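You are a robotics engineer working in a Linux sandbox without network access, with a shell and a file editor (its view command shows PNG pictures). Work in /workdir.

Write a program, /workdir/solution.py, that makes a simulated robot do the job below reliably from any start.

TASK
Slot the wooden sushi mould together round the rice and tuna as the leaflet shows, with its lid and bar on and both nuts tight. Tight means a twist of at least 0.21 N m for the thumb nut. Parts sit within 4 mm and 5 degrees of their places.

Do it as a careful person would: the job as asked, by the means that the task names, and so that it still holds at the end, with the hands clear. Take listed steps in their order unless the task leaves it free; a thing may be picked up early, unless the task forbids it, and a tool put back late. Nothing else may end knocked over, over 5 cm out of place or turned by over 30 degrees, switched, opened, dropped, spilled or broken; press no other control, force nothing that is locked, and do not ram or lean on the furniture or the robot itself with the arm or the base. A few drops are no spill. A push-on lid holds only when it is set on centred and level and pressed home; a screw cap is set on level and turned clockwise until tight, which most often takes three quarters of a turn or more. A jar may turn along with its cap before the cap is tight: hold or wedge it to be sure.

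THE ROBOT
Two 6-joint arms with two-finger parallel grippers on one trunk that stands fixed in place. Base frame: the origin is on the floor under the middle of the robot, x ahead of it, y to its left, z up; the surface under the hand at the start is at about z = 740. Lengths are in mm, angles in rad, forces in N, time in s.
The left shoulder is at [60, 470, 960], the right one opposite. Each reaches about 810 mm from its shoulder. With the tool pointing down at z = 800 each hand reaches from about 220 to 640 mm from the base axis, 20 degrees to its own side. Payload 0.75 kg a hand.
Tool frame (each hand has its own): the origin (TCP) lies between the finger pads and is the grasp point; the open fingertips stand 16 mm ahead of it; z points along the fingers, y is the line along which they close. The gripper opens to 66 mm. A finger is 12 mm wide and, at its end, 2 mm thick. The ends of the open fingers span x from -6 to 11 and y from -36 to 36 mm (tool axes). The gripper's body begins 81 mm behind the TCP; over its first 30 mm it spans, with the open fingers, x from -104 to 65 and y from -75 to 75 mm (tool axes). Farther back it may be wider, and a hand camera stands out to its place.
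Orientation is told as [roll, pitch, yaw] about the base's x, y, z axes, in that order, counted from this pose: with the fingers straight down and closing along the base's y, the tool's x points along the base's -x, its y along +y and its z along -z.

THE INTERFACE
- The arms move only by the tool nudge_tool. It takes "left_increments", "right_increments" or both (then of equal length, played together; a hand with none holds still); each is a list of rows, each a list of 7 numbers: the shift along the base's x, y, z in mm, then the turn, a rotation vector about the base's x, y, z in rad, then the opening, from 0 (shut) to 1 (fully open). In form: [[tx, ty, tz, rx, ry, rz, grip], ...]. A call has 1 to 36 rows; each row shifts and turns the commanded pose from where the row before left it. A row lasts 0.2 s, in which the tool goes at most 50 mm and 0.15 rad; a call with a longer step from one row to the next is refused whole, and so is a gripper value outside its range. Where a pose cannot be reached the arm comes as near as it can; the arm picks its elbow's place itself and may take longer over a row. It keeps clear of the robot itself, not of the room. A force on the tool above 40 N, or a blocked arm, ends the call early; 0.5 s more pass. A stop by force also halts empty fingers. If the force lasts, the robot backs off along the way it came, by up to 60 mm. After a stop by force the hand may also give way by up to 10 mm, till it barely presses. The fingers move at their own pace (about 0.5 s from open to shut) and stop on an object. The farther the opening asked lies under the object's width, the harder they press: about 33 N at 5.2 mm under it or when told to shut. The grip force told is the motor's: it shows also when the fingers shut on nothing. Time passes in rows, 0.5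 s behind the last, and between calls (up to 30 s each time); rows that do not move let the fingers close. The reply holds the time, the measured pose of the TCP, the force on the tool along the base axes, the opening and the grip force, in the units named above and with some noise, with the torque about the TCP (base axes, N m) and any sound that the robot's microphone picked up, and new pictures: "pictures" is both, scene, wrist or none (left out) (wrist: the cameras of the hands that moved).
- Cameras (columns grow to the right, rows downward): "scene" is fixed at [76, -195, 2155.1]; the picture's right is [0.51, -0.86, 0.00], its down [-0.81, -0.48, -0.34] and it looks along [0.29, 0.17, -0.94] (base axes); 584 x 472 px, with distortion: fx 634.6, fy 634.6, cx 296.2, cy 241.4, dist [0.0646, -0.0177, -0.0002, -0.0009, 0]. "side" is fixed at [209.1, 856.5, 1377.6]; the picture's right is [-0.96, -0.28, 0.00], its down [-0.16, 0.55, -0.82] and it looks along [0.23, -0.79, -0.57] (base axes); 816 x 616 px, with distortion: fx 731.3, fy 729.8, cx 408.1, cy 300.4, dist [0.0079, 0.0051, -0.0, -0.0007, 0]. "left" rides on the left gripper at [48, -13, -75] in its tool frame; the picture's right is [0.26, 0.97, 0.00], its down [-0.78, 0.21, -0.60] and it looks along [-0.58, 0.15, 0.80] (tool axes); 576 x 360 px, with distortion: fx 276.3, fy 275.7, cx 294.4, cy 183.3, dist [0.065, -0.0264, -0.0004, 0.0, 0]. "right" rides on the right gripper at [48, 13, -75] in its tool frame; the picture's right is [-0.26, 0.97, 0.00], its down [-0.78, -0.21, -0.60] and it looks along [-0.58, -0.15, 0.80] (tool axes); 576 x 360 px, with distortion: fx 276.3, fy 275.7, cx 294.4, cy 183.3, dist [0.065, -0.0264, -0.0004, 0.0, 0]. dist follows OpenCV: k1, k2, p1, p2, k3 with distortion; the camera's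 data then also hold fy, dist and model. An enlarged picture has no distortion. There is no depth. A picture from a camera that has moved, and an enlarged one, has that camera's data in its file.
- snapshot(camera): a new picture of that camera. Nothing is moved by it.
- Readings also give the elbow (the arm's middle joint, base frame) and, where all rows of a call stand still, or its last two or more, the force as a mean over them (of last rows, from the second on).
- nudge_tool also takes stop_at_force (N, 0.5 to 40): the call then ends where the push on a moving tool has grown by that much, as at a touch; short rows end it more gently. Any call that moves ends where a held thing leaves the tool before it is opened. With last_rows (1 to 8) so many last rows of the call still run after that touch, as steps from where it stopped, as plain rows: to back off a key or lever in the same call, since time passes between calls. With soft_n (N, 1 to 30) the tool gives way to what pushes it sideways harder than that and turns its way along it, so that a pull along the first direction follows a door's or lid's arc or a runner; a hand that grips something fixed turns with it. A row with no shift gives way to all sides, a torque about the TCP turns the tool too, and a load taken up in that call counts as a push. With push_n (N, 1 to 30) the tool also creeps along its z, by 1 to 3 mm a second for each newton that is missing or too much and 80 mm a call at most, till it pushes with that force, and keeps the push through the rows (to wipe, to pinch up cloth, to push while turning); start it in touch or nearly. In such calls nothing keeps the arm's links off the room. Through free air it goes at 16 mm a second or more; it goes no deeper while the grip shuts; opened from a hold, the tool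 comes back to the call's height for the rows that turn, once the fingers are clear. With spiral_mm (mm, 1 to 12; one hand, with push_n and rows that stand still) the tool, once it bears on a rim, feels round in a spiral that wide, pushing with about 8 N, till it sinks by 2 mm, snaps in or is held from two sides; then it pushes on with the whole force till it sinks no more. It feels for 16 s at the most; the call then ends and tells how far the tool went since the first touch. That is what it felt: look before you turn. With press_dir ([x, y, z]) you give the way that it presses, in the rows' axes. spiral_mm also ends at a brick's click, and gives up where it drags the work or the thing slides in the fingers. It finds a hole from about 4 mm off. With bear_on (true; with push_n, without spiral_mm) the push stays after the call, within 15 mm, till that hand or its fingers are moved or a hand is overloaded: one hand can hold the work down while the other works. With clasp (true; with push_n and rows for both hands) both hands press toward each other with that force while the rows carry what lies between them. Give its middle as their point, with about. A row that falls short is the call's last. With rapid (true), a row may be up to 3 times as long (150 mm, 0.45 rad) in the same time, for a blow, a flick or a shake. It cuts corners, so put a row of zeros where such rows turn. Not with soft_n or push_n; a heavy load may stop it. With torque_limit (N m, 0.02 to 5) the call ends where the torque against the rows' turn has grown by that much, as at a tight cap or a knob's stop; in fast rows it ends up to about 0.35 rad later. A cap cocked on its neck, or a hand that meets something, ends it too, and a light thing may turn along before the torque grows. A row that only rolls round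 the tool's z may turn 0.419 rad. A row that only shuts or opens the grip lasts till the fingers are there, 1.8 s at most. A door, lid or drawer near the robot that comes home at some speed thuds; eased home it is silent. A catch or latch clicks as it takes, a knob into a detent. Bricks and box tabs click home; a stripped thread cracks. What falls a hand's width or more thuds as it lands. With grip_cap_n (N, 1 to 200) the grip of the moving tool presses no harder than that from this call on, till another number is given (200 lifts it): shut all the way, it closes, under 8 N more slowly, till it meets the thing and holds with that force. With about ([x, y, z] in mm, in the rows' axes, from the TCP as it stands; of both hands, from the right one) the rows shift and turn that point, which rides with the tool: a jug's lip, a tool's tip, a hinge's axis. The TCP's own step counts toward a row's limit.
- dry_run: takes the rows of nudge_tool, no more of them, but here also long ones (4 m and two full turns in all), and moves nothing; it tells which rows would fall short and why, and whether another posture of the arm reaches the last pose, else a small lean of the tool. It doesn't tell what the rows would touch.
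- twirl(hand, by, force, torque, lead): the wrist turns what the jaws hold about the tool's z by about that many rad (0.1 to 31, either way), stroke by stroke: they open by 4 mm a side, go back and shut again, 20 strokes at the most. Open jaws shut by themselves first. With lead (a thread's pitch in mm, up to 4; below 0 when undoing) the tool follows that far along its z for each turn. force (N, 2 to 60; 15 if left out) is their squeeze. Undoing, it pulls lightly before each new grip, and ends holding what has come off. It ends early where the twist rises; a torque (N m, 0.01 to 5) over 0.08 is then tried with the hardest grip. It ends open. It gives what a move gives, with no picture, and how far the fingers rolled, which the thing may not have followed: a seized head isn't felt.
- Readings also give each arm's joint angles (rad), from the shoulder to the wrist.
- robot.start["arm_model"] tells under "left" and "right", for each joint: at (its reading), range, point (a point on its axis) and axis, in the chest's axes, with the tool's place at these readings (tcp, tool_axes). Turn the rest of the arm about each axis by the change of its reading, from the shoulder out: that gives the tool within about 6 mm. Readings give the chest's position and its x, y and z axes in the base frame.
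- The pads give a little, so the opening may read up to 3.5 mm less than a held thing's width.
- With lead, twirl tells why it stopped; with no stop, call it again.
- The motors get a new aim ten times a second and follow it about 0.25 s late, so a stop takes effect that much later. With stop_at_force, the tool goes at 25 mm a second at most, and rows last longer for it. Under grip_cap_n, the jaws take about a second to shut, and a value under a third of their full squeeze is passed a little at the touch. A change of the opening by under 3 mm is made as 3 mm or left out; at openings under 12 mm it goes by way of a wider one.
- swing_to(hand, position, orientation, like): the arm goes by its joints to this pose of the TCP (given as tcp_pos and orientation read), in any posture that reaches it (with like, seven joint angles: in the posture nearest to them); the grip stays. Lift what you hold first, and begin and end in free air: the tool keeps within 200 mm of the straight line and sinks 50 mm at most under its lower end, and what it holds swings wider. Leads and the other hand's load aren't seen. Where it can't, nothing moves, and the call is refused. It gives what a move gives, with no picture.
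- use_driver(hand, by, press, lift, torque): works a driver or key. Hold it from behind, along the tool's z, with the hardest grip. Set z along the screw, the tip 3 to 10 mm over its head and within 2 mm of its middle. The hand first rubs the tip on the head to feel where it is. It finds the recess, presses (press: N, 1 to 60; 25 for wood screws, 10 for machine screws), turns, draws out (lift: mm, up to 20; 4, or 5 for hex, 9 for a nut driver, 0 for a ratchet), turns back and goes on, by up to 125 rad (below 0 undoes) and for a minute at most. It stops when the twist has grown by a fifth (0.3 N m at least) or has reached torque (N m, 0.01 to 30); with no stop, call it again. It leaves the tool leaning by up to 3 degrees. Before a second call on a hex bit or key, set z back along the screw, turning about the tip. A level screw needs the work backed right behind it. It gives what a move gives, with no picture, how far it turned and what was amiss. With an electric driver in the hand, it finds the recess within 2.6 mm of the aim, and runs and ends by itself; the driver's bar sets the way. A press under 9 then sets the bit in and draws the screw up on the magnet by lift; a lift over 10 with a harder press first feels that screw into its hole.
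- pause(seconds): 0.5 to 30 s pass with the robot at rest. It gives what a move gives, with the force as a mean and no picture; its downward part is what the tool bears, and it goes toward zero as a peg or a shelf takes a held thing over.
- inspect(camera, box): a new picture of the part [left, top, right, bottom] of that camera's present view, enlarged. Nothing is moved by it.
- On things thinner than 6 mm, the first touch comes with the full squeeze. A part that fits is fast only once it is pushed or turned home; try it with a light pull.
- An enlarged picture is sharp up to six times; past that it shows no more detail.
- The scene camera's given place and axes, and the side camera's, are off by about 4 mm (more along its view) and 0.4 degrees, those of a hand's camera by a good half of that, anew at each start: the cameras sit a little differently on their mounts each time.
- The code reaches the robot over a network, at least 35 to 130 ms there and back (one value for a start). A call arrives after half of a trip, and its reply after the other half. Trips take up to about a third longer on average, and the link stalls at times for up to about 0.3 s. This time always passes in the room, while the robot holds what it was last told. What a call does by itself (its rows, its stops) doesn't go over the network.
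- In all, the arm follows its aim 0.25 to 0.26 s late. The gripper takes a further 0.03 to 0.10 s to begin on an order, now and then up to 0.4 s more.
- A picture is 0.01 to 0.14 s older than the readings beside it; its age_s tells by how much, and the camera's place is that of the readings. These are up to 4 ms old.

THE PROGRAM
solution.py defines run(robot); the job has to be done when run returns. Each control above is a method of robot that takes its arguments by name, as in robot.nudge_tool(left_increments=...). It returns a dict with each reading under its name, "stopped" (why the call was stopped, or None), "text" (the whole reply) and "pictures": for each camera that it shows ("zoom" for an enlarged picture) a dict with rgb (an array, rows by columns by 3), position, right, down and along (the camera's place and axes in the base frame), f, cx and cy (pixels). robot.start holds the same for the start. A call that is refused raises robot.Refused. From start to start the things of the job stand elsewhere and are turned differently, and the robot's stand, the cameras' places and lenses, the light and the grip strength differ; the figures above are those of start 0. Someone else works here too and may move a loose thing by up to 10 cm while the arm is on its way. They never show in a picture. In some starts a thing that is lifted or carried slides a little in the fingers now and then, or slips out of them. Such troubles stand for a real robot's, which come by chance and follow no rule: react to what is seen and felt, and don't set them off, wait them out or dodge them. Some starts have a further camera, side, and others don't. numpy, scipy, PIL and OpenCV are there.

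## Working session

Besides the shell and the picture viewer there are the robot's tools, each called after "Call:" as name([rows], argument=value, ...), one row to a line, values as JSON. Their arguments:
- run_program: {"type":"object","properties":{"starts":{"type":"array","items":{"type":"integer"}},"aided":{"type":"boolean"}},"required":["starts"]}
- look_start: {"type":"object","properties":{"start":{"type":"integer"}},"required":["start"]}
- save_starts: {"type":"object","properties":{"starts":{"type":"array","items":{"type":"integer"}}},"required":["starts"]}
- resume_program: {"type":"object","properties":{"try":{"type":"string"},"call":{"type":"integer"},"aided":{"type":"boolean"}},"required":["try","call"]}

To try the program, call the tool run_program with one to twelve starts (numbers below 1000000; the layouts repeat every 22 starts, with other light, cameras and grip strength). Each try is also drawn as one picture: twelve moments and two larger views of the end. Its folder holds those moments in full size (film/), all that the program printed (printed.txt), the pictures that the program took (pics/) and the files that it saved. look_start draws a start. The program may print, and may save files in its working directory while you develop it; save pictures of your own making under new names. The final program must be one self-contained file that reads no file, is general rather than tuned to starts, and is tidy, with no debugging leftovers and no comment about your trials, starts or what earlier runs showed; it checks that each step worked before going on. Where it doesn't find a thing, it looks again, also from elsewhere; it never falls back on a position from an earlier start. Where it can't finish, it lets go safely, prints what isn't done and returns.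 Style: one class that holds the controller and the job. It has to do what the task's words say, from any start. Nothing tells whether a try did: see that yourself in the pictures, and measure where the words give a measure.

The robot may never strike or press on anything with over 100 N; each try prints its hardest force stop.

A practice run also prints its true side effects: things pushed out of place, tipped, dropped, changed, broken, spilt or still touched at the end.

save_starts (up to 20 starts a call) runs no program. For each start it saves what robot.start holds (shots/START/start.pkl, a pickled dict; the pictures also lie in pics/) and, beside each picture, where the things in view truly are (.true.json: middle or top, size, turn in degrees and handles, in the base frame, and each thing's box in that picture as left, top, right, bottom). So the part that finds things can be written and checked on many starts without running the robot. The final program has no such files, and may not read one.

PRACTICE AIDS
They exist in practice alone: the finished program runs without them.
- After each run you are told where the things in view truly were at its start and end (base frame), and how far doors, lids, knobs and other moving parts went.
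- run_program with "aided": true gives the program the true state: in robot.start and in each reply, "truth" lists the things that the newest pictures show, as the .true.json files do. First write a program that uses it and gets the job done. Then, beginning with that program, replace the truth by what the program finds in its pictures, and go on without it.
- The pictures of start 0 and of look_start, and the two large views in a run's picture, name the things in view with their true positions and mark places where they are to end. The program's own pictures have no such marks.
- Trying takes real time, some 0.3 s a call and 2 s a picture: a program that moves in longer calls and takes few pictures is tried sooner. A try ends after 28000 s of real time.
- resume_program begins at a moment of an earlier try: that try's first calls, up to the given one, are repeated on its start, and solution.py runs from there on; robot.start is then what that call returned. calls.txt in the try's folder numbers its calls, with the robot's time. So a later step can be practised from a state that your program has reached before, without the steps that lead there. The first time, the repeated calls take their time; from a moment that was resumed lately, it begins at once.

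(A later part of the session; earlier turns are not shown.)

```bash
cd /workdir; cat dev/src/a_geometry.py dev/src/b_vision.py
```

```text
import collections
import contextlib
import functools
import itertools

import cv2
import numpy as np
from scipy.linalg import block_diag
from scipy.optimize import linprog
from scipy.spatial.transform import Rotation

X, Y, Z = np.eye(3)
SIGNS = np.array(list(itertools.product((-1, 1), repeat=3)))


class Record:
    """A few named values."""

    def __init__(self, **values):
        vars(self).update(values)


class Setback(Exception):
    """A step has not worked."""


# ------------------------------------------------------------------ poses (4 x 4, mm)

def pose(place=(0, 0, 0), turn=(0, 0, 0)):
    """The pose with this origin and this rotation vector or matrix."""
    out, turn = np.eye(4), np.array(turn, float)
    out[:3, :3] = turn if turn.ndim == 2 else cv2.Rodrigues(turn)[0]
    out[:3, 3] = place
    return out


def lifted(frame, rise):
    return pose(Z * rise) @ frame


def inverse(frame):
    return pose(-frame[:3, :3].T @ frame[:3, 3], frame[:3, :3].T)


def rotvec(matrix):
    return Rotation.from_matrix(matrix[:3, :3]).as_rotvec()


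def offset(start, end):
    """Shift and turn from one pose to another, in the axes of the first."""
    step = inverse(start) @ end
    return np.r_[step[:3, 3], rotvec(step)]


def moved(frame, step):
    """The pose after a shift and turn in its own axes."""
    return frame @ pose(step[:3], step[3:])


def carried(frame):
    """The matrix that takes small steps of a parent to those of this child frame."""
    back = frame[:3, :3].T
    return np.block([[back, back @ np.cross(frame[:3, 3], np.eye(3))], [np.zeros((3, 3)), back]])


def apply(frame, points):
    return np.asarray(points, float) @ frame[:3, :3].T + frame[:3, 3]


def norm(vectors):
    return np.linalg.norm(vectors, axis=-1)


def unit(vectors):
    return vectors / (norm(vectors)[..., None] + 1e-12)


def heading(vector):
    return np.arctan2(vector[1], vector[0])


def wrap(angle, period=2 * np.pi):
    return (angle + period / 2) % period - period / 2


def spread(shift, turn):
    """The covariance of a pose, from deviations in mm and degrees."""
    return np.diag(np.r_[np.ones(3) * shift, np.ones(3) * np.radians(turn)] ** 2)


# ------------------------------------------------------------------ solids and their edges

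SPACING = 2.5


def strung(start, end):
    """Evenly spaced points between two ends."""
    count = max(1, round(norm(end - start) / SPACING))
    return start + np.outer((np.arange(count) + 0.5) / count, end - start)


def wedge(corners, bevel=0.0):
    """A convex six-sided piece, from its corners in the order of SIGNS."""
    planes, edges = {}, []
    for axis, sign in itertools.product(range(3), (-1, 1)):
        face = corners[SIGNS[:, axis] == sign]
        normal = unit(np.cross(face[3] - face[0], face[2] - face[1]))
        normal *= np.sign(normal @ (face.mean(0) - corners.mean(0)))
        planes[axis, sign] = np.r_[normal, -normal @ face.mean(0)]
    for one, two in itertools.combinations(planes, 2):
        if one[0] != two[0]:
            start, end = corners[(SIGNS[:, one[0]] == one[1]) & (SIGNS[:, two[0]] == two[1])]
            trim = (bevel + 0.3) * unit(end - start)
            edges.append([[*point, *planes[one][:3], *planes[two][:3]] for point in strung(start + trim, end - trim)])
    return Record(planes=np.array(list(planes.values())), edges=edges, bevel=bevel, corners=corners, round=False)


def block(length, width, bottom, top, x=0.0, y=0.0, bevel=0.0):
    return wedge((x, y, (bottom + top) / 2) + SIGNS * (length, width, top - bottom) / 2, bevel)


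def rod(diameter, bottom, top, x=0.0, bevel=0.0):
    """An upright cylinder."""
    count = max(16, round(np.pi * diameter / SPACING))
    angles = np.arange(count) * 2 * np.pi / count
    radials = np.c_[np.cos(angles), np.sin(angles), np.zeros(count)]
    sides = np.c_[radials, -diameter / 2 * np.cos(np.pi / count) - x * radials[:, 0]]
    edges = [[[*(diameter / 2 * radial + (x, 0, height)), *end, *radial] for radial in arc]
             for height, end in ((bottom, -Z), (top, Z)) for arc in np.array_split(radials, 4)]
    return Record(planes=np.r_[sides, [[0, 0, -1, bottom], [0, 0, 1, -top]]], edges=edges, bevel=bevel,
                  corners=block(diameter, diameter, bottom, top, x).corners, round=True)


def clearance(model, points):
    """About how far each point lies outside the solid (below zero: inside)."""
    return np.min([(points @ piece.planes[:, :3].T + piece.planes[:, 3]).max(-1) for piece in model.pieces], 0)


def solid(pieces, holes=(), creased=True, rough=0.3):
    """A solid, with points along its edges and the normals of the two faces at each.

    Of a solid that is not creased only the silhouette shows in pictures. Its true edges may lie
    as far from these as it is rough.
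    """
    model = Record(pieces=pieces, creased=creased, rough=rough)
    edges = [(edge, piece.bevel, index >= len(pieces)) for index, piece in enumerate([*pieces, *holes])
             for edge in piece.edges]
    rows = np.array([[*row, bevel, bore, number] for number, (edge, bevel, bore) in enumerate(edges) for row in edge])
    points, first, second, bore = rows[:, :3], rows[:, 3:6], rows[:, 6:9], rows[:, 10] > 0
    probes = points + 0.2 * np.array([first - second, second - first, first + second])
    keep = (clearance(model, probes) > 0).all(0) | bore
    model.points, model.first, model.second = points[keep], first[keep], np.where(bore[:, None], -second, second)[keep]
    model.bevel, model.bore, model.edge = rows[keep, 9], bore[keep], rows[keep, 11].astype(int)
    corners = np.concatenate([piece.corners for piece in pieces])
    model.low, model.high = corners.min(0), corners.max(0)
    model.middle, model.size = (model.low + model.high) / 2, model.high - model.low
    model.box = model.middle + SIGNS * model.size / 2
    model.probes = np.concatenate([model.points[::max(3, len(model.points) // 300)],
                                   *(piece.corners for piece in pieces if not piece.round)])
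    return model


def separation(one, two, frame):
    """About how far apart two solids are, up to 30 mm, given the second one's pose in the first."""
    least = 30.0
    if norm(apply(frame, two.middle) - one.middle) < (norm(one.size) + norm(two.size)) / 2 + least:
        for model, points in ((one, apply(frame, two.probes)), (two, apply(inverse(frame), one.probes))):
            points = points[(np.abs(points - model.middle) < model.size / 2 + least).all(1)]
            least = clearance(model, points).min(initial=least) if len(points) else least
    return least


def hides(model, eye, points, margin=0.0):
    """Which of the points the solid, grown by the margin, hides from the eye (all in its frame)."""
    hidden = np.zeros(len(points), bool)
    for piece in model.pieces:
        normals, levels = piece.planes[:, :3], piece.planes[:, 3] - margin + 0.3 * piece.bevel
        start, slope = points @ normals.T + levels, (eye - points) @ normals.T
        share = -start / np.where(np.abs(slope) < 1e-9, 1e-9, slope)
        entering = slope <= -1e-9
        hidden |= np.where(entering, share, 0).max(1) < np.where(entering, 1, share).min(1).clip(max=1)
    return hidden


def tops(model, frame, points):
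    """The height of the solid, which has this pose, over each point; zero beside it."""
    found, feet = np.zeros(len(points)), apply(inverse(frame), points * (1, 1, 0))
    for piece in model.pieces:
        slope = piece.planes[:, :3] @ frame[2, :3] + 1e-9
        heights = -(feet @ piece.planes[:, :3].T + piece.planes[:, 3]) / slope
        top = heights[:, slope > 0].min(1)
        found = np.maximum(found, top * (heights[:, slope < 0].max(1) < top))
    return found


def lie(frame):
    """The quarter turns about its length (0 to 3) in which a solid with this pose lies."""
    return round(np.arctan2(frame[2, 1], frame[2, 2]) / (np.pi / 2)) % 4


def level(model, place, turn, quarters=0):
    """The pose of a solid that lies level, with the middle of its underside at this place."""
    frame = pose(turn=X * quarters * np.pi / 2) @ pose(-model.middle)
    return pose(place, Z * turn) @ lifted(frame, -apply(frame, model.box)[:, 2].min())


def outline(model, eye):
    """The edges that face the eye, as rows of a point, the edge's direction, its number and its roughness."""
    sight = unit(eye - model.points)
    facing = np.c_[(sight * model.first).sum(1), (sight * model.second).sum(1)]
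    along, normal = unit(np.cross(model.first, model.second)), unit(model.first + model.second)
    grazing = unit(np.cross(along, sight))
    grazing *= np.sign((grazing * normal).sum(1))[:, None]
    rim = (facing.min(1) < 0.05) & ~model.bore
    normal = np.where(rim[:, None], grazing, normal)
    points = model.points + model.bevel[:, None] * (normal - model.first - model.second)
    keep = (np.where(model.bore, facing[:, 0], facing.max(1)) > 0.05) & (rim | model.creased)
    parts = [np.c_[points, along, model.edge, normal][keep]]
    for piece in model.pieces:
        middle, half = piece.corners.mean(0), np.ptp(piece.corners, axis=0) / 2
        away = norm((eye - middle)[:2])
        for side in (-1, 1) if piece.round and away > 1.2 * half[0] else ():
            radial = pose(turn=Z * (heading(eye - middle) + side * np.arccos(half[0] / away)))[:3, 0]
            flank, reach = middle + half[0] * radial, Z * (half[2] - piece.bevel - 0.5)
            number = model.edge.max() + len(parts)
            parts.append([[*point, *Z, number, *radial] for point in strung(flank - reach, flank + reach)])
    rows = np.concatenate(parts)
    rows = rows[~hides(model, eye, rows[:, :3] + 0.3 * rows[:, 7:], -0.1), :7]
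    return np.c_[rows, np.full(len(rows), model.rough)]


# ------------------------------------------------------------------ finding a solid's edges in a picture

def picture_frame(picture):
    axes = np.c_[picture['right'], picture['down'], picture['along']]
    return pose(picture['position'], Rotation.from_matrix(axes).as_matrix())


def make_view(picture):
    """An undistorted picture as log brightness and two colour differences, so that edges count by contrast."""
    mixing = np.array([[0.58, 0.58, 0.58], [1.2, -1.2, 0], [0.7, 0.7, -1.4]], np.float32)
    image = cv2.GaussianBlur(np.log(picture['rgb'].astype(np.float32) + 25) @ mixing.T, (0, 0), 0.9)
    return Record(rgb=picture['rgb'], image=image, frame=picture_frame(picture), f=picture['f'],
                  centre=np.array([picture['cx'], picture['cy']]), size=np.array(image.shape[1::-1]))


def project(view, points):
    """Pixels of points given in the camera's frame."""
    return view.f * points[..., :2] / np.maximum(points[..., 2:], 1e-3) + view.centre


def in_picture(view, points, border=3):
    pixels = project(view, points)
    return (points[..., 2] > 20) & ((pixels > border) & (pixels < view.size - 1 - border)).all(-1)


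def sample(image, pixels):
    flat = pixels.astype(np.float32).reshape(len(pixels), -1, 2)
    values = cv2.remap(image, flat[..., 0], flat[..., 1], cv2.INTER_LINEAR, borderMode=cv2.BORDER_REPLICATE)
    return values.reshape(pixels.shape[:-1] + image.shape[2:])


def crossings(view, frame, edges):
    """Pixels of edge points, a stride across the edge at each, and the strides that a step of the solid moves it."""
    points, along = edges[:, :3], edges[:, 3:6]
    seen = apply(frame, points)
    pixels = project(view, seen)
    across = unit(project(view, apply(frame, points + 0.1 * along)) - pixels)[:, ::-1] * (-1, 1)
    slope = np.c_[across * view.f, -((pixels - view.centre) * across).sum(1)] / seen[:, 2:] @ frame[:3, :3]
    stride = (edges[:, 7:] * view.f / seen[:, 2:]).clip(1)
    return pixels, across * stride, np.c_[slope, np.cross(points, slope)] / stride


def edge_strengths(view, pixels, across, steps):
    """How clearly (0 to 1) an edge of the expected direction lies at each step across."""
    lines = pixels[:, None] + steps[None, :, None] * across[:, None]
    aside = across[:, None, ::-1] * (-2.5, 2.5)
    one, two, three = (np.gradient(sample(view.image, lines + side * aside), 0.5, axis=1) for side in (-1, 0, 1))
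    power = ((one + two + three) ** 2).sum(2)
    peak = (power > np.roll(power, 1, 1)) & (power >= np.roll(power, -1, 1))
    peak[:, [0, -1]] = False
    agreed = np.maximum((one * three).sum(2), 0)
    rival = cv2.dilate(agreed, np.ones((1, 21)))
    return peak * agreed / (agreed + 0.025 ** 2 + 0.1 * rival)


def fit_edges(view, frames, edges, doubt, random):
    """Fits the poses of solids in the camera's frame, given guesses and their joint covariance.

    Many guesses climb to ever sharper edges at once, and the best is refined. The result tells the
    poses, their covariance, and for each solid the share of its edges that the picture bears out.
    """
    guesses, firmness = frames, np.linalg.inv(doubt)
    owner = np.concatenate([np.full(len(each), index) for index, each in enumerate(edges)])
    fellows = np.concatenate([np.bincount(number)[number] for number in (each[:, 6].astype(int) for each in edges)])
    rough = np.concatenate([each[:, 7] * view.f / apply(frame, each[:, :3])[:, 2] for frame, each in zip(frames, edges)])
    noise, share = 0.6 ** 2 + fellows * rough.clip(0.3, 1) ** 2, 1 / np.sqrt(fellows)
    rows, blur = np.arange(len(owner)), 100.0
    for scatter in (1.0, 0.3, 0.0):
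        pixels, across, jacobians = zip(*(crossings(view, frame, each) for frame, each in zip(frames, edges)))
        pixels, across, jacobian = np.concatenate(pixels), np.concatenate(across), block_diag(*jacobians)
        blur = min(blur / 4, np.percentile(np.sqrt(((jacobian @ doubt) * jacobian).sum(1)), 90))
        reach = round(3 * blur) + 4
        steps = np.arange(-reach, reach + 0.1, 0.5)
        strength = edge_strengths(view, pixels, across, steps)
        home = np.concatenate([offset(frame, guess) for frame, guess in zip(frames, guesses)])
        count = int(min(15 * blur ** 2, 400)) if scatter and blur > 0.8 else 1
        tries = scatter * random.standard_normal((count, len(home))) @ np.linalg.cholesky(doubt).T
        tries[0] = 0
        gain = np.linalg.inv(0.6 * (jacobian.T / noise) @ jacobian + firmness)
        for width in [each for each in (8.0, 4.0, 2.0) if each < blur] + [1.2, 0.8]:
            kernel = np.exp(-0.5 * ((steps[:, None] - steps) / width) ** 2)
            mass = strength @ kernel
            pull = ((strength * steps) @ kernel - mass * steps) / (mass + 0.25) / noise[:, None]
            for _ in range(5):
                index = (2 * (tries @ jacobian.T + reach) + 0.5).astype(int).clip(0, len(steps) - 1)
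                tries += (pull[rows, index] @ jacobian - (tries - home) @ firmness) @ gain
        found = mass[rows, index].clip(max=1)
        best = np.argmax(found @ share - 0.25 * (((tries - home) @ firmness) * (tries - home)).sum(1))
        frames = [moved(frame, step) for frame, step in zip(frames, tries[best].reshape(-1, 6))]
    found = found[best]
    return Record(frames=frames, support=np.bincount(owner, found * share) / np.bincount(owner, share),
                  doubt=np.linalg.inv((jacobian.T * (found / (found + 0.25) / noise)) @ jacobian + firmness),
                  found=found, pixels=pixels)


# ------------------------------------------------------------------ finding a solid anywhere on the table

TABLE, CELL = 740.0, 2.0
GRID = np.stack(np.meshgrid(np.arange(170, 800, CELL), np.arange(-650, 650, CELL)), -1)


def from_above(view, frame, image, height):
    """A picture's values over the cells of the table, for what lies at this height; zero outside it."""
    points = apply(inverse(frame), np.dstack([GRID, np.full(GRID.shape[:2], TABLE + height)]))
    return (sample(image.astype(np.float32), project(view, points)).T * in_picture(view, points, 0).T).T


def likeness(view, frame, free, colour):
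    """How much (0 to 1) each free pixel has this colour, which is told against the table's."""
    cells = from_above(view, frame, view.image, 0)[(from_above(view, frame, free, 0) > 0.9) & (GRID[..., 0] < 700)]
    if len(cells) < 100:
        return 0 * free
    table = np.median(cells[cells[:, 2] >= np.percentile(cells[:, 2], 90) - 0.25], 0)
    leeway = np.array([0.2, 0.025, 0.06]) + 0.2 * np.abs(colour)
    return free / (1 + (((view.image - table - colour) / leeway) ** 2).mean(2)) ** 2


def blots(cells, length, width, rounded):
    """Where the map is high inside an outline of this size and low round it, as (score, x, y, turn), best first."""
    half = np.hypot(length, width) / 2 + 10
    x, y = np.meshgrid(*[np.arange(-(half // CELL), half // CELL + 1) * CELL] * 2)
    turns = np.linspace(0, np.pi, 1 if rounded else int(np.clip(2 * length / min(width, 20), 12, 60)), endpoint=False)
    scores = []
    for turn in turns:
        along, across = x * np.cos(turn) + y * np.sin(turn), y * np.cos(turn) - x * np.sin(turn)
        ends, flanks = (np.hypot(x, y) - length / 2,) * 2 if rounded else (abs(along) - length / 2, abs(across) - width / 2)
        outside = np.maximum(ends, flanks)
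        rim = (outside > 1) & (outside < 9)
        inner, *outer = (mask / mask.sum() for mask in (outside < -1, rim & (ends >= flanks), rim & (flanks >= ends)))
        scores.append(cv2.filter2D(cells, -1, inner - 0.3 * outer[0] - 0.5 * outer[1], borderType=cv2.BORDER_CONSTANT))
    best, turn, found = np.max(scores, 0).ravel(), turns[np.argmax(scores, 0)].ravel(), []
    places = GRID.reshape(-1, 2) @ (1, 1j)
    while len(found) < 3 and best.max() > 0.05:
        index = best.argmax()
        found.append((best[index], places[index].real, places[index].imag, turn[index]))
        away = (places - places[index]) * np.exp(-1j * turn[index])
        best[(abs(away.real) < length / 2 + 8) & (abs(away.imag) < width / 2 + 12)] = 0
    return found
```

```bash
cd /workdir; cat dev/src/c_models.py dev/src/d_estimate.py
```

```text
# ------------------------------------------------------------------ the parts (origin under the middle, x lengthwise)

POST, STUD_TOP = 126.0, 132.0


def slotted(length, slot, slot_side):
    """A wall with two cross slots, cut from above (slot_side 1) or from below (-1)."""
    spine, teeth = ((0, 24.5), (24.5, 50)) if slot_side > 0 else ((25.5, 50), (0, 25.5))
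    tooth = length / 2 - slot - 6.6
    return solid([block(length, 12, *spine), block(2 * slot - 13.2, 12, *teeth)]
                 + [block(tooth, 12, *teeth, x=side * (length - tooth) / 2) for side in (-1, 1)])


def mould_base():
    pieces = [block(290, 130, 0, 2), block(288, 127, 2, 19.8, bevel=1.5), block(159, 49, 17, 28, bevel=1.5)]
    for side in (-1, 1):
        pieces += [block(120, 10, 17, 27.5, y=43 * side, bevel=1.5), block(28, 80, 17, 27.3, x=POST * side, bevel=1),
                   rod(17, 27.3, 96, POST * side), rod(8, 96, STUD_TOP, POST * side, bevel=1)]
    return solid(pieces)


def food(width):
    return {'rice': solid([block(155, width - 0.5, 0, 24, bevel=5)], creased=False, rough=1.0),
            'tuna': solid([block(76, width, 0, 11, bevel=2)], rough=0.4)}


SQUEEZED = food(44.4)
MODELS = {
    'base': mould_base(),
    **food(46),
    'long wall': slotted(220, 86, 1),
    'end wall': slotted(110, 31, -1),
    'lid': solid([block(157, 48, 0, 14, bevel=1.5), block(70, 24, 11, 32, bevel=1.5)]),
    'bar': solid([block(290, 26, 0, 14)], [rod(9.6, 0, 14, POST * side) for side in (-1, 1)]),
    'nut': solid([rod(24, 0, 5), rod(30, 3.8, 14.8), rod(28.2, 10, 16)], [rod(8.4, 0, 16)]),
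    'board': solid([block(800, 300, 0, 9, bevel=2)]),
}
# How a part looks from above, largest first: its colour against the table's, the height of its widest face,
# and the turns about its length (in quarters) in which it may lie.
LOOKS = {kind: Record(colour=np.array(colour), top=top, lies=lies) for kind, (colour, top, lies) in {
    'board': ((-0.7, -0.27, -0.57), 9, [0]), 'base': ((0.45, -0.11, -0.13), 20, [0]),
    'bar': ((-0.58, 0.09, -0.05), 14, [0, 1]), 'rice': ((0.75, -0.22, -0.44), 24, [0, 1]),
    'lid': ((0.3, -0.1, -0.08), 14, [0, 2, 1, 3]), 'long wall': ((0.55, -0.12, -0.17), 50, [0, 1, 3]),
    'end wall': ((-0.04, 0.14, 0.14), 50, [0, 1, 3]), 'tuna': ((-0.65, 0.75, 0), 11, [0]),
    'nut': ((-0.85, 0.06, 0.7), 16, [0, 2, 1, 3])}.items()}
# Where the fingers take an upright part: how far from its middle at most, and what counts as far; its width
# there, the lowest place for their tips and the top; and how hard they squeeze (N). A part that has fallen
# over is taken by its body, so far aside that the other hand can take it from there.
HOLDS = {kind: Record(**dict(zip(('reach', 'lever', 'width', 'low', 'top', 'squeeze', 'body', 'aside'), values)))
         for kind, values in {
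             'rice': (30, 20, 46, 9, 24, 4, 24, 25), 'tuna': (12, 20, 46, 2.5, 11, 4, 11, 20),
             'long wall': (60, 15, 12, 40, 50, 200, 50, 40), 'end wall': (36, 7, 12, 35, 50, 200, 50, 17),
             'lid': (24, 20, 24, 19, 32, 200, 14, 50), 'bar': (120, 15, 26, 3, 14, 200, 14, 40),
             'nut': (0, 1, 30, 4, 16, 200, 16, 0)}.items()}


def seat_at(kind, place, entry, fit, slack=8.0, lead=(0, 0, 25), spin=0.0, floor=0.0, clear=0):
    """A part's place on the base.

    It comes by way of lead and is aligned within fit while it is clear of all; at the height of entry it
    begins to go in, and it has to end within slack. The fingertips stay above the floor.
    """
    return Record(kind=kind, goal=pose(place, Z * spin), entry=entry, hover=max(entry, clear) + 4, fit=fit,
                  slack=slack, lead=np.array(lead), floor=floor)


# The leaflet's steps, in their order.
SEATS = [seat_at('rice', (0, 0, 28), 0, 0.9, 1.8),
         *[seat_at('tuna', (38.8 * side, 0, 52), 0, 0.9, 2.2, (8 * side, 0, 25)) for side in (1, -1)],
         *[seat_at('long wall', (0, 31 * side, 20), 8, 0.7, 2.2, lead=(0, 12 * side, 40), floor=64.5) for side in (1, -1)],
         *[seat_at('end wall', (86 * side, 0, 20), 25, 0.8, spin=np.pi / 2, floor=66, clear=50) for side in (-1, 1)],
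         seat_at('lid', (0, 0, 63), 7, 0.8, 3.0),
         seat_at('bar', (0, 0, 96), 36, 0.7),
         *[seat_at('nut', (POST * side, 0, 117), 15, 0.7) for side in (-1, 1)]]
# How far down a nut is screwed, the wrist's roll to each side in a stroke, and the twist that counts as tight,
# with a margin for the wrist's friction.
THREAD, STROKE, TIGHT = 7.0, 2.7, 0.32
# What it costs to put a part down and take it anew, beside the costs of awkward grasps.
DETOUR = 6.0
# How many setbacks in one step end the job.
PATIENCE = 5
# How a part may shift unseen: lying on the table and when let go (in its own axes), and held (in the hand's).
NUDGED, SETTLED, SLID = spread((7, 7, 1), (1, 1, 4)), spread(4, 3), spread((5, 0.5, 5), (1, 7, 1))
# How the base may slide on the table while a part is worked into it.
JOLTED = spread((2.5, 2.5, 0), (0, 0, 0.8))
# The table under the board with the leaflet leaning behind it (in the board's frame), and the robot's own deck.
DESK = solid([block(1600, 1000, -40, 0),
              wedge(np.array([[230 * x, 400 if y > 0 else 270 + 100 * z, 135 + 135 * z] for x, y, z in SIGNS], float))])
DECK = solid([block(500, 1200, 600, 825, x=-65)])


# ------------------------------------------------------------------ the arms

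DOWN = np.diag([-1.0, 1.0, -1.0])
JOINTS = [0, 1, 3, 4, 5, 6]
FULL_GAP = 66.0
# How far each joint trails its command for friction and for the arm's weight, and the run it needs to slide evenly (rad).
FRICTION, SAG, RUN_UP = np.array([2.3, 14, 7.3, 2.7, 3.8, 2.2]) / 1000, np.array([0, 20, 7.5, 0, 1, 0]) / 1000, 0.012
# What the model of the arm's errors leaves unexplained.
WANDER = spread(0.6, 0.15)
FINGERTIP = np.array([3.8, 0.0, 15.7])
# Sections through a finger: tool z, least and greatest x, inner and outer face beyond half the gap.
FINGER = np.array([[15.7, -1.2, 8.7, 0.0, 1.8], [-22, -14.0, 15.9, 3.4, 19.2],
                   [-50, -24, 29, 6, 28], [-81, -27, 26, 6, 28]])
HAND_BODY = solid([block(70, 150, -115, -81, x=-10), block(70, 44, -150, -83, x=-69),
                   block(30, 54, -112, -81, x=50), block(70, 54, -215, -115, x=-5)])
LINK = solid([block(90, 100, -45, 345)])
# The wrist in the tool's frame, how far from the shoulder it may go, and the elbow's least bend.
WRIST, STRETCH, LEAST_BEND = np.array([0, 0, -199.7]), 592.0, 0.31
# How much wider than a part the fingers open to take it, and to let it go.
OPENING, RELEASE = 16, 5


@functools.lru_cache(maxsize=None)
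def fingers(gap, blunt=0.0):
    """Both fingers at this opening, less so many mm of the tips, which may brush what is near."""
    sections = FINGER.copy()
    sections[0] += blunt * (FINGER[1] - FINGER[0]) / (FINGER[0, 0] - FINGER[1, 0])
    return solid([wedge(np.array([[ends[z][1 + x], side * (gap / 2 + ends[z][3 + y]), ends[z][0]]
                                  for x, y, z in SIGNS.clip(0)]))
                  for ends in zip(sections, sections[1:]) for side in (-1, 1)], creased=False)


def pinch(place, spin, pitch, roll=0.0):
    """A hand from above with its TCP at this place; pitch turns it about its closing line, roll across that."""
    return pose(place, Z * spin) @ pose(turn=X * roll) @ pose(turn=Y * pitch) @ pose(turn=DOWN)


def rank(part):
    return list(LOOKS).index(part.name)


def spins(kind):
    """The turns about its upright that leave a part looking the same."""
    count = 16 if kind == 'nut' else 2
    return np.arange(count) * 2 * np.pi / count


@functools.lru_cache(maxsize=None)
def grasps(kind, quarters=0):
    """Ways to take a part that lies so: the hand's pose in its frame before and after the fingers square it."""
    hold, found = HOLDS[kind], []
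    pitches, rolls = np.linspace(-0.75, 0.75, 11), (0, -0.1, 0.1, -0.2, 0.2, -0.3, 0.3, -0.45, 0.45)
    frame, width, low, top, turns = np.eye(4), hold.width, hold.low, hold.top, spins(kind)
    shifts = np.unique(np.linspace(-hold.reach, hold.reach, 9))
    if quarters:
        width, top = np.roll((round(MODELS[kind].size[1]), hold.body), quarters).tolist()
        frame = pose(Z * hold.body / 2, -X * quarters * np.pi / 2) @ pose(-Z * top / 2)
        low, shifts = max(top - 16, 3), {-hold.aside, hold.aside}
        turns = (0, np.pi) if quarters % 2 else turns
    elif kind == 'nut':
        pitches, rolls = np.linspace(-1.5, 1.5, 21), (0,)
    for spin, pitch, roll, shift in itertools.product(turns, pitches, rolls, shifts):
        height, tips = low + 2.5 * abs(pitch) + abs(roll) * (width + OPENING) / 2, FINGERTIP
        if roll and height + abs(roll) * width / 2 > top - 2:
            continue
        if kind == 'nut' and not quarters:
            height, tips = 9.5, FINGERTIP * (min(abs(pitch) / 0.3, 1), 0, 1) - 5.5 * Z
        askew, square = (frame @ pinch((shift, 0, height), spin, pitch, each) @ pose(-tips) for each in (roll, 0))
        found += [Record(askew=askew, square=square, pitch=pitch, roll=roll, width=width, quarters=quarters, gap=width + opening,
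                         cost=4 * pitch ** 2 + 15 * abs(roll) + abs(shift) / hold.lever + OPENING - opening)
                  for opening in ((OPENING,) if roll or quarters else (OPENING, OPENING // 2))]
    return found


def within_reach(hand):
    """A hand's pose in its shoulder's frame, shifted level as far as the arm's length demands."""
    wrist = apply(hand, WRIST)
    excess = norm(wrist[:2]) - np.sqrt(max(STRETCH ** 2 - wrist[2] ** 2, 0))
    return pose(-max(excess, 0) * unit(wrist * (1, 1, 0))) @ hand


def forward(chain, angles):
    """The tool's pose, its steps per joint turn (in its own axes), and the joints' places."""
    frame, axes, places = np.eye(4), [], []
    for axis, point, turn in zip(chain.axes, chain.points, angles - chain.home):
        axes.append(frame[:3, :3] @ axis)
        places.append(apply(frame, point))
        rotation = cv2.Rodrigues(axis * turn)[0]
        frame = frame @ pose(point - rotation @ point, rotation)
    frame, axes, places = frame @ chain.tool, np.array(axes), np.array(places)
    return frame, np.r_[(np.cross(axes, frame[:3, 3] - places) @ frame[:3, :3]).T, (axes @ frame[:3, :3]).T], places


def solve(chain, frame, angles=None):
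    """The joint angles that bring the tool to the pose, or as near as they can."""
    angles = (chain.home if angles is None else angles).copy()
    scale = np.repeat((1.0, 200.0), 3)
    for _ in range(40):
        reached, jacobian, _ = forward(chain, angles)
        jacobian = jacobian * scale[:, None]
        step = np.linalg.solve(jacobian.T @ jacobian + np.eye(6), jacobian.T @ (offset(reached, frame) * scale))
        angles += step * min(1.0, 0.4 / (np.abs(step).max() + 1e-12))
        angles[2] = max(angles[2], chain.limits[2, 0])
        if np.abs(step).max() < 1e-5:
            break
    angles[5] = wrap(angles[5])
    return angles


# ------------------------------------------------------------------ the controller and the job

class MouldBuilder:
    """Assembles the sushi mould.

    One Kalman filter holds the poses of all parts and cameras and the errors of the arms' joints.
    Every picture corrects it through the parts' edges, and every move is planned from it.
    """

    def __init__(self, robot):
        self.robot, self.reply = robot, robot.start
        self.random = np.random.default_rng(0)
        self.state, self.doubt = np.zeros(0), np.zeros((0, 0))
        self.lost = [self.add_node(kind, None, np.eye(4), spread(0, 0), model=MODELS[kind], seat=None, done=False,
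                                   failures=0)
                     for kind in LOOKS for _ in range(max(1, sum(seat.kind == kind for seat in SEATS)))]
        self.parts, self.clips, (self.board, self.base) = [], [], self.lost[:2]
        self.calibrated, self.tries = False, collections.Counter()
        self.board.rest, self.base.rest = pose(turn=-Z * np.pi / 2), pose(turn=Z * np.pi / 2)
        self.left, self.right = self.arms = [self.add_arm(name) for name in ('left', 'right')]
        self.scene = self.add_camera('scene', None, spread((3, 3, 6), 0.3))

    # -------------------------------------------------------------- what is known

    def add_unknowns(self, doubt):
        slot = slice(len(self.state), len(self.state) + len(doubt))
        self.state, self.doubt = np.r_[self.state, np.zeros(len(doubt))], np.pad(self.doubt, (0, len(doubt)))
        self.doubt[slot, slot] = doubt
        return slot

    def add_node(self, name, parent, rest, doubt, **more):
        return Record(slot=self.add_unknowns(doubt), name=name, parent=parent, rest=rest, chain=None, **more)

    def add_camera(self, name, arm, doubt):
        lens = make_view(self.robot.start['pictures'][name])
        lens.image = lens.rgb = None
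        return self.add_node(name, arm, inverse(arm.reading) @ lens.frame if arm else lens.frame, doubt, lens=lens)

    def add_arm(self, name):
        model = self.reply['arm_model'][name]
        home, points, axes, limits = (np.array(model[key])[JOINTS] for key in ('at', 'point', 'axis', 'range'))
        shoulder = points[1]
        stand = self.add_node('stand', None, pose(shoulder + self.reply['chest position']), spread(4, 0.4))
        arm = self.add_node(name, stand, np.eye(4), WANDER, side=np.sign(shoulder[1]), grip=1.0, held=None, grasp=None)
        tool = pose(model['tcp'] - shoulder, Rotation.from_matrix(np.transpose(model['tool_axes'])).as_matrix())
        arm.chain = Record(home=home, points=points - shoulder, axes=unit(axes), limits=limits, tool=tool)
        arm.bias = self.add_unknowns(np.diag([0.02, 0.02, 0.02, 0.05, 0.05, 0.04]) ** 2)
        self.read(arm)
        arm.shoulder = stand.rest[:3, 3]
        arm.trim, arm.way = -SAG, np.ones(6)
        self.lose_track(arm)
        arm.camera = self.add_camera(name, arm, spread(2.2, 0.25))
        return arm

    def read(self, arm):
        """Takes over the arm's readings from the last reply."""
        turn = Rotation.from_euler('xyz', self.reply[arm.name + '_orientation']).as_matrix()
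        arm.reading, arm.gap = pose(self.reply[arm.name + '_tcp_pos'], turn @ DOWN), self.reply[arm.name + '_finger_gap']
        arm.angles = solve(arm.chain, inverse(arm.parent.rest) @ arm.reading,
                           np.array(self.reply[arm.name + '_joint angles'])[JOINTS])

    def locate(self, node):
        """A node's pose, and how it steps (in its own axes) with each unknown."""
        if node is None:
            return np.eye(4), np.zeros((6, len(self.state)))
        frame, steps = self.locate(node.parent)
        if node.chain:
            tool, jacobian, _ = forward(node.chain, node.angles + self.state[node.bias])
            frame, steps = frame @ tool, carried(tool) @ steps
            steps[:, node.bias] += jacobian
        own = moved(node.rest, self.state[node.slot])
        steps = carried(own) @ steps
        steps[:, node.slot] += np.eye(6)
        return frame @ own, steps

    def where(self, node):
        return self.locate(node)[0]

    def relation(self, one, two):
        """The second node's pose in the frame of the first, and its steps."""
        (first, first_steps), (second, second_steps) = self.locate(one), self.locate(two)
        frame = inverse(first) @ second
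        return frame, second_steps - carried(frame) @ first_steps

    def loosen(self, node, doubt):
        self.doubt[node.slot, node.slot] += doubt

    def jolt(self, share=1.0):
        """Allows for the base's sliding on the table, and its parts' shifting, while something is worked into it."""
        self.loosen(self.base, JOLTED * share)
        for part in self.parts:
            self.loosen(part, SETTLED / 100 * share * part.done)

    def attach(self, part, parent):
        """From now on the part moves with this parent."""
        change = np.eye(len(self.state))
        part.rest, change[part.slot] = self.relation(parent, part)
        part.parent, self.state[part.slot] = parent, 0
        self.doubt = change @ self.doubt @ change.T

    def place(self, part, parent, frame, doubt):
        """Forgets where the part was, and takes it to have this pose on this parent."""
        part.parent, part.rest, self.state[part.slot] = parent, frame, 0
        self.doubt[part.slot] = self.doubt[:, part.slot] = 0
        self.loosen(part, doubt)

    def relations(self, camera, parts):
        frames, steps = zip(*(self.relation(camera, part) for part in parts))
        return frames, np.concatenate(steps)

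    def correct(self, camera, parts, fit, doubt):
        """Takes fitted poses into the filter; doubt is what the fit started from."""
        steps, before = self.relations(camera, parts)[1], self.state
        gain = self.doubt @ steps.T @ np.linalg.inv(doubt)
        for _ in range(3):
            miss = np.concatenate([offset(*pair) for pair in zip(self.relations(camera, parts)[0], fit.frames)])
            self.state = before + gain @ (miss + steps @ (self.state - before))
        doubt = self.doubt + gain @ (fit.doubt - doubt) @ gain.T
        self.doubt = (doubt + doubt.T) / 2

    # -------------------------------------------------------------- looking

    def arm_solids(self, arm, angles=None, jaws=None):
        """The fingers, the hand's body, the forearm and the upper arm as (solid, pose), now or at these readings."""
        stand = self.where(arm.parent)
        tool, _, places = forward(arm.chain, (arm.angles if angles is None else angles) + self.state[arm.bias])
        hand, places = stand @ moved(tool, self.state[arm.slot]), apply(stand, places)
        solids = [(jaws or fingers(round(arm.gap)), hand), (HAND_BODY, hand)]
        for start, end in (places[[2, 4]], places[[1, 2]]):
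            along = unit(end - start)
            side = unit(np.cross(along, Z) + 1e-6 * Y)
            solids.append((LINK, pose(start, np.c_[np.cross(side, along), side, along])))
        return solids

    def blockers(self, camera):
        """What may hide an edge from this camera: (owner, solid, inverse pose, margin)."""
        found = [(part, part.model, self.where(part), -0.2) for part in self.parts if part is not self.board]
        for arm in self.arms:
            solids = self.arm_solids(arm)
            found += [(arm, *solids[0], 1.2)] if arm is camera.parent else [(arm, *each, 4.0) for each in solids]
        return [(owner, model, inverse(frame), margin) for owner, model, frame, margin in found]

    def in_view(self, view, camera, part, edges, blockers):
        """Which of these points of the part lie in the picture, with nothing in front of them."""
        points, frame = apply(self.where(part), edges[:, :3]), self.where(camera)
        shown, points = in_picture(view, apply(inverse(frame), points)), points + 2 * unit(frame[:3, 3] - points)
        for owner, model, back, margin in blockers:
            if owner is not part:
                shown[shown] = ~hides(model, apply(back, frame[:3, 3]), apply(back, points[shown]), margin)
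        return shown

    def visible_edges(self, view, camera, part, blockers):
        """The part's edges that this picture should show, some pixels apart."""
        frame = self.relation(camera, part)[0]
        edges = outline(part.model, inverse(frame)[:3, 3])
        edges = edges[self.in_view(view, camera, part, edges, blockers)]
        ends = [project(view, apply(frame, edges[:, :3] + reach * edges[:, 3:6])) for reach in (0, SPACING)]
        return edges[np.diff(np.cumsum(norm(ends[1] - ends[0])) // 5, prepend=0) > 0]

    def whole_edges(self, view, camera, part):
        """The visible edges of a part and of all that is fitted to it, as if they were one solid's."""
        blockers = self.blockers(camera)
        found = self.visible_edges(view, camera, part, blockers)
        for each in self.parts:
            if each.parent is part and each.done:
                edges, frame = self.visible_edges(view, camera, each, blockers), self.relation(part, each)[0]
                found = np.r_[found, np.c_[apply(frame, edges[:, :3]), edges[:, 3:6] @ frame[:3, :3].T,
                                           edges[:, 6] + found[:, 6].max(initial=0) + 1, edges[:, 7] + 0.3]]
        return found

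    def match(self, view, camera, parts, edges):
        """Fits these parts together; takes in those that the picture bears out, and returns them."""
        while parts:
            frames, steps = self.relations(camera, parts)
            doubt = steps @ self.doubt @ steps.T + block_diag(*[spread(0.1, 0.05)] * len(parts))
            fit = fit_edges(view, frames, edges, doubt, self.random)
            self.note(view, camera, parts, frames, edges, fit)
            # The base and what is on it stand or fall together.
            mould = np.array([len(each) * (self.base in (part, part.parent)) for part, each in zip(parts, edges)])
            good = (fit.support > 0.45) | [part is self.base for part in parts]
            good &= (mould == 0) | (fit.support @ mould > 0.43 * mould.sum())
            if good.all():
                self.correct(camera, parts, fit, doubt)
                break
            parts, edges = (list(itertools.compress(each, good)) for each in (parts, edges))
        return parts

    def examine(self, view, camera, parts):
        """Fits all of these parts that show well enough; returns those found, and those missed."""
        blockers = self.blockers(camera)
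        edges = [self.visible_edges(view, camera, part, blockers) for part in parts]
        shown = [len(each) >= 15 for each in edges]
        parts, edges = (list(itertools.compress(each, shown)) for each in (parts, edges))
        found = self.match(view, camera, parts, edges)
        return found, [part for part in parts if part not in found]

    def find_fingertips(self, arm, view):
        """Learns how the camera sits on the open hand."""
        tips = self.add_node('fingertips', arm, np.eye(4), spread(0.05, 0.01), model=fingers(FULL_GAP))
        edges = self.visible_edges(view, arm.camera, tips, [])
        return self.match(view, arm.camera, [tips], [edges[edges[:, 2] > -15]])

    def note(self, *a):
        pass

    def log(self, *a):
        pass

    def film(self, *a):
        pass

    def photograph(self, camera, points=None):
        """A new picture, enlarged round these points."""
        lens = camera.lens
        middle, half = lens.size / 2, lens.size / 2
        if points is not None:
            pixels = project(lens, apply(inverse(self.where(camera)), points)).clip(0, lens.size)
            half = half * np.clip((np.ptp(pixels, axis=0) / lens.size).max() + 0.03, 1 / 6, 1)
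            middle = ((pixels.min(0) + pixels.max(0)) / 2).clip(half, lens.size - half)
        box = [int(each) for each in (*(middle - half), *(middle + half))]
        return make_view(self.robot.inspect(camera=camera.name, box=box)['pictures']['zoom'])

    def corners(self, parts, margin=0):
        return np.concatenate([apply(self.where(part), part.model.box + margin * SIGNS) for part in parts])

    def reconsider(self, view, camera, part, doubt):
        """Whether the picture shows the part; it is taken to have shifted, within this doubt, if that fits clearly better."""
        edges = [self.whole_edges(view, camera, part)]
        if len(edges[0]) < 15:
            return False
        frames, steps = self.relations(camera, [part])
        known = steps @ self.doubt @ steps.T + spread(0.1, 0.05)
        stayed, shifted = (fit_edges(view, frames, edges, known + doubt * share, self.random) for share in (0.01, 1))
        self.note(view, camera, [part], frames, edges, stayed)
        self.note(view, camera, [part], frames, edges, shifted)
        if shifted.support[0] < max(0.5, stayed.support[0] + 0.15) or len(edges[0]) < 30:
            if part.parent is not camera.parent or camera is self.scene:
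                self.match(view, camera, [part], edges)
            return stayed.support[0] > 0.45
        self.loosen(part, doubt)
        self.correct(camera, [part], shifted, known + doubt)
        self.loosen(part, doubt / 30)
        return True

    def look(self, camera, points=None):
        """Corrects all parts by a new picture; returns those that it should show and doesn't."""
        return self.examine(self.photograph(camera, points), camera, self.parts)[1]

    def sight(self, camera, part, doubt, points=None):
        """Corrects all parts by a new picture; tells whether it shows this one, which may have shifted."""
        view = self.photograph(camera, points)
        self.examine(view, camera, [each for each in self.parts if part not in (each, each.parent)])
        return self.reconsider(view, camera, part, doubt)
```

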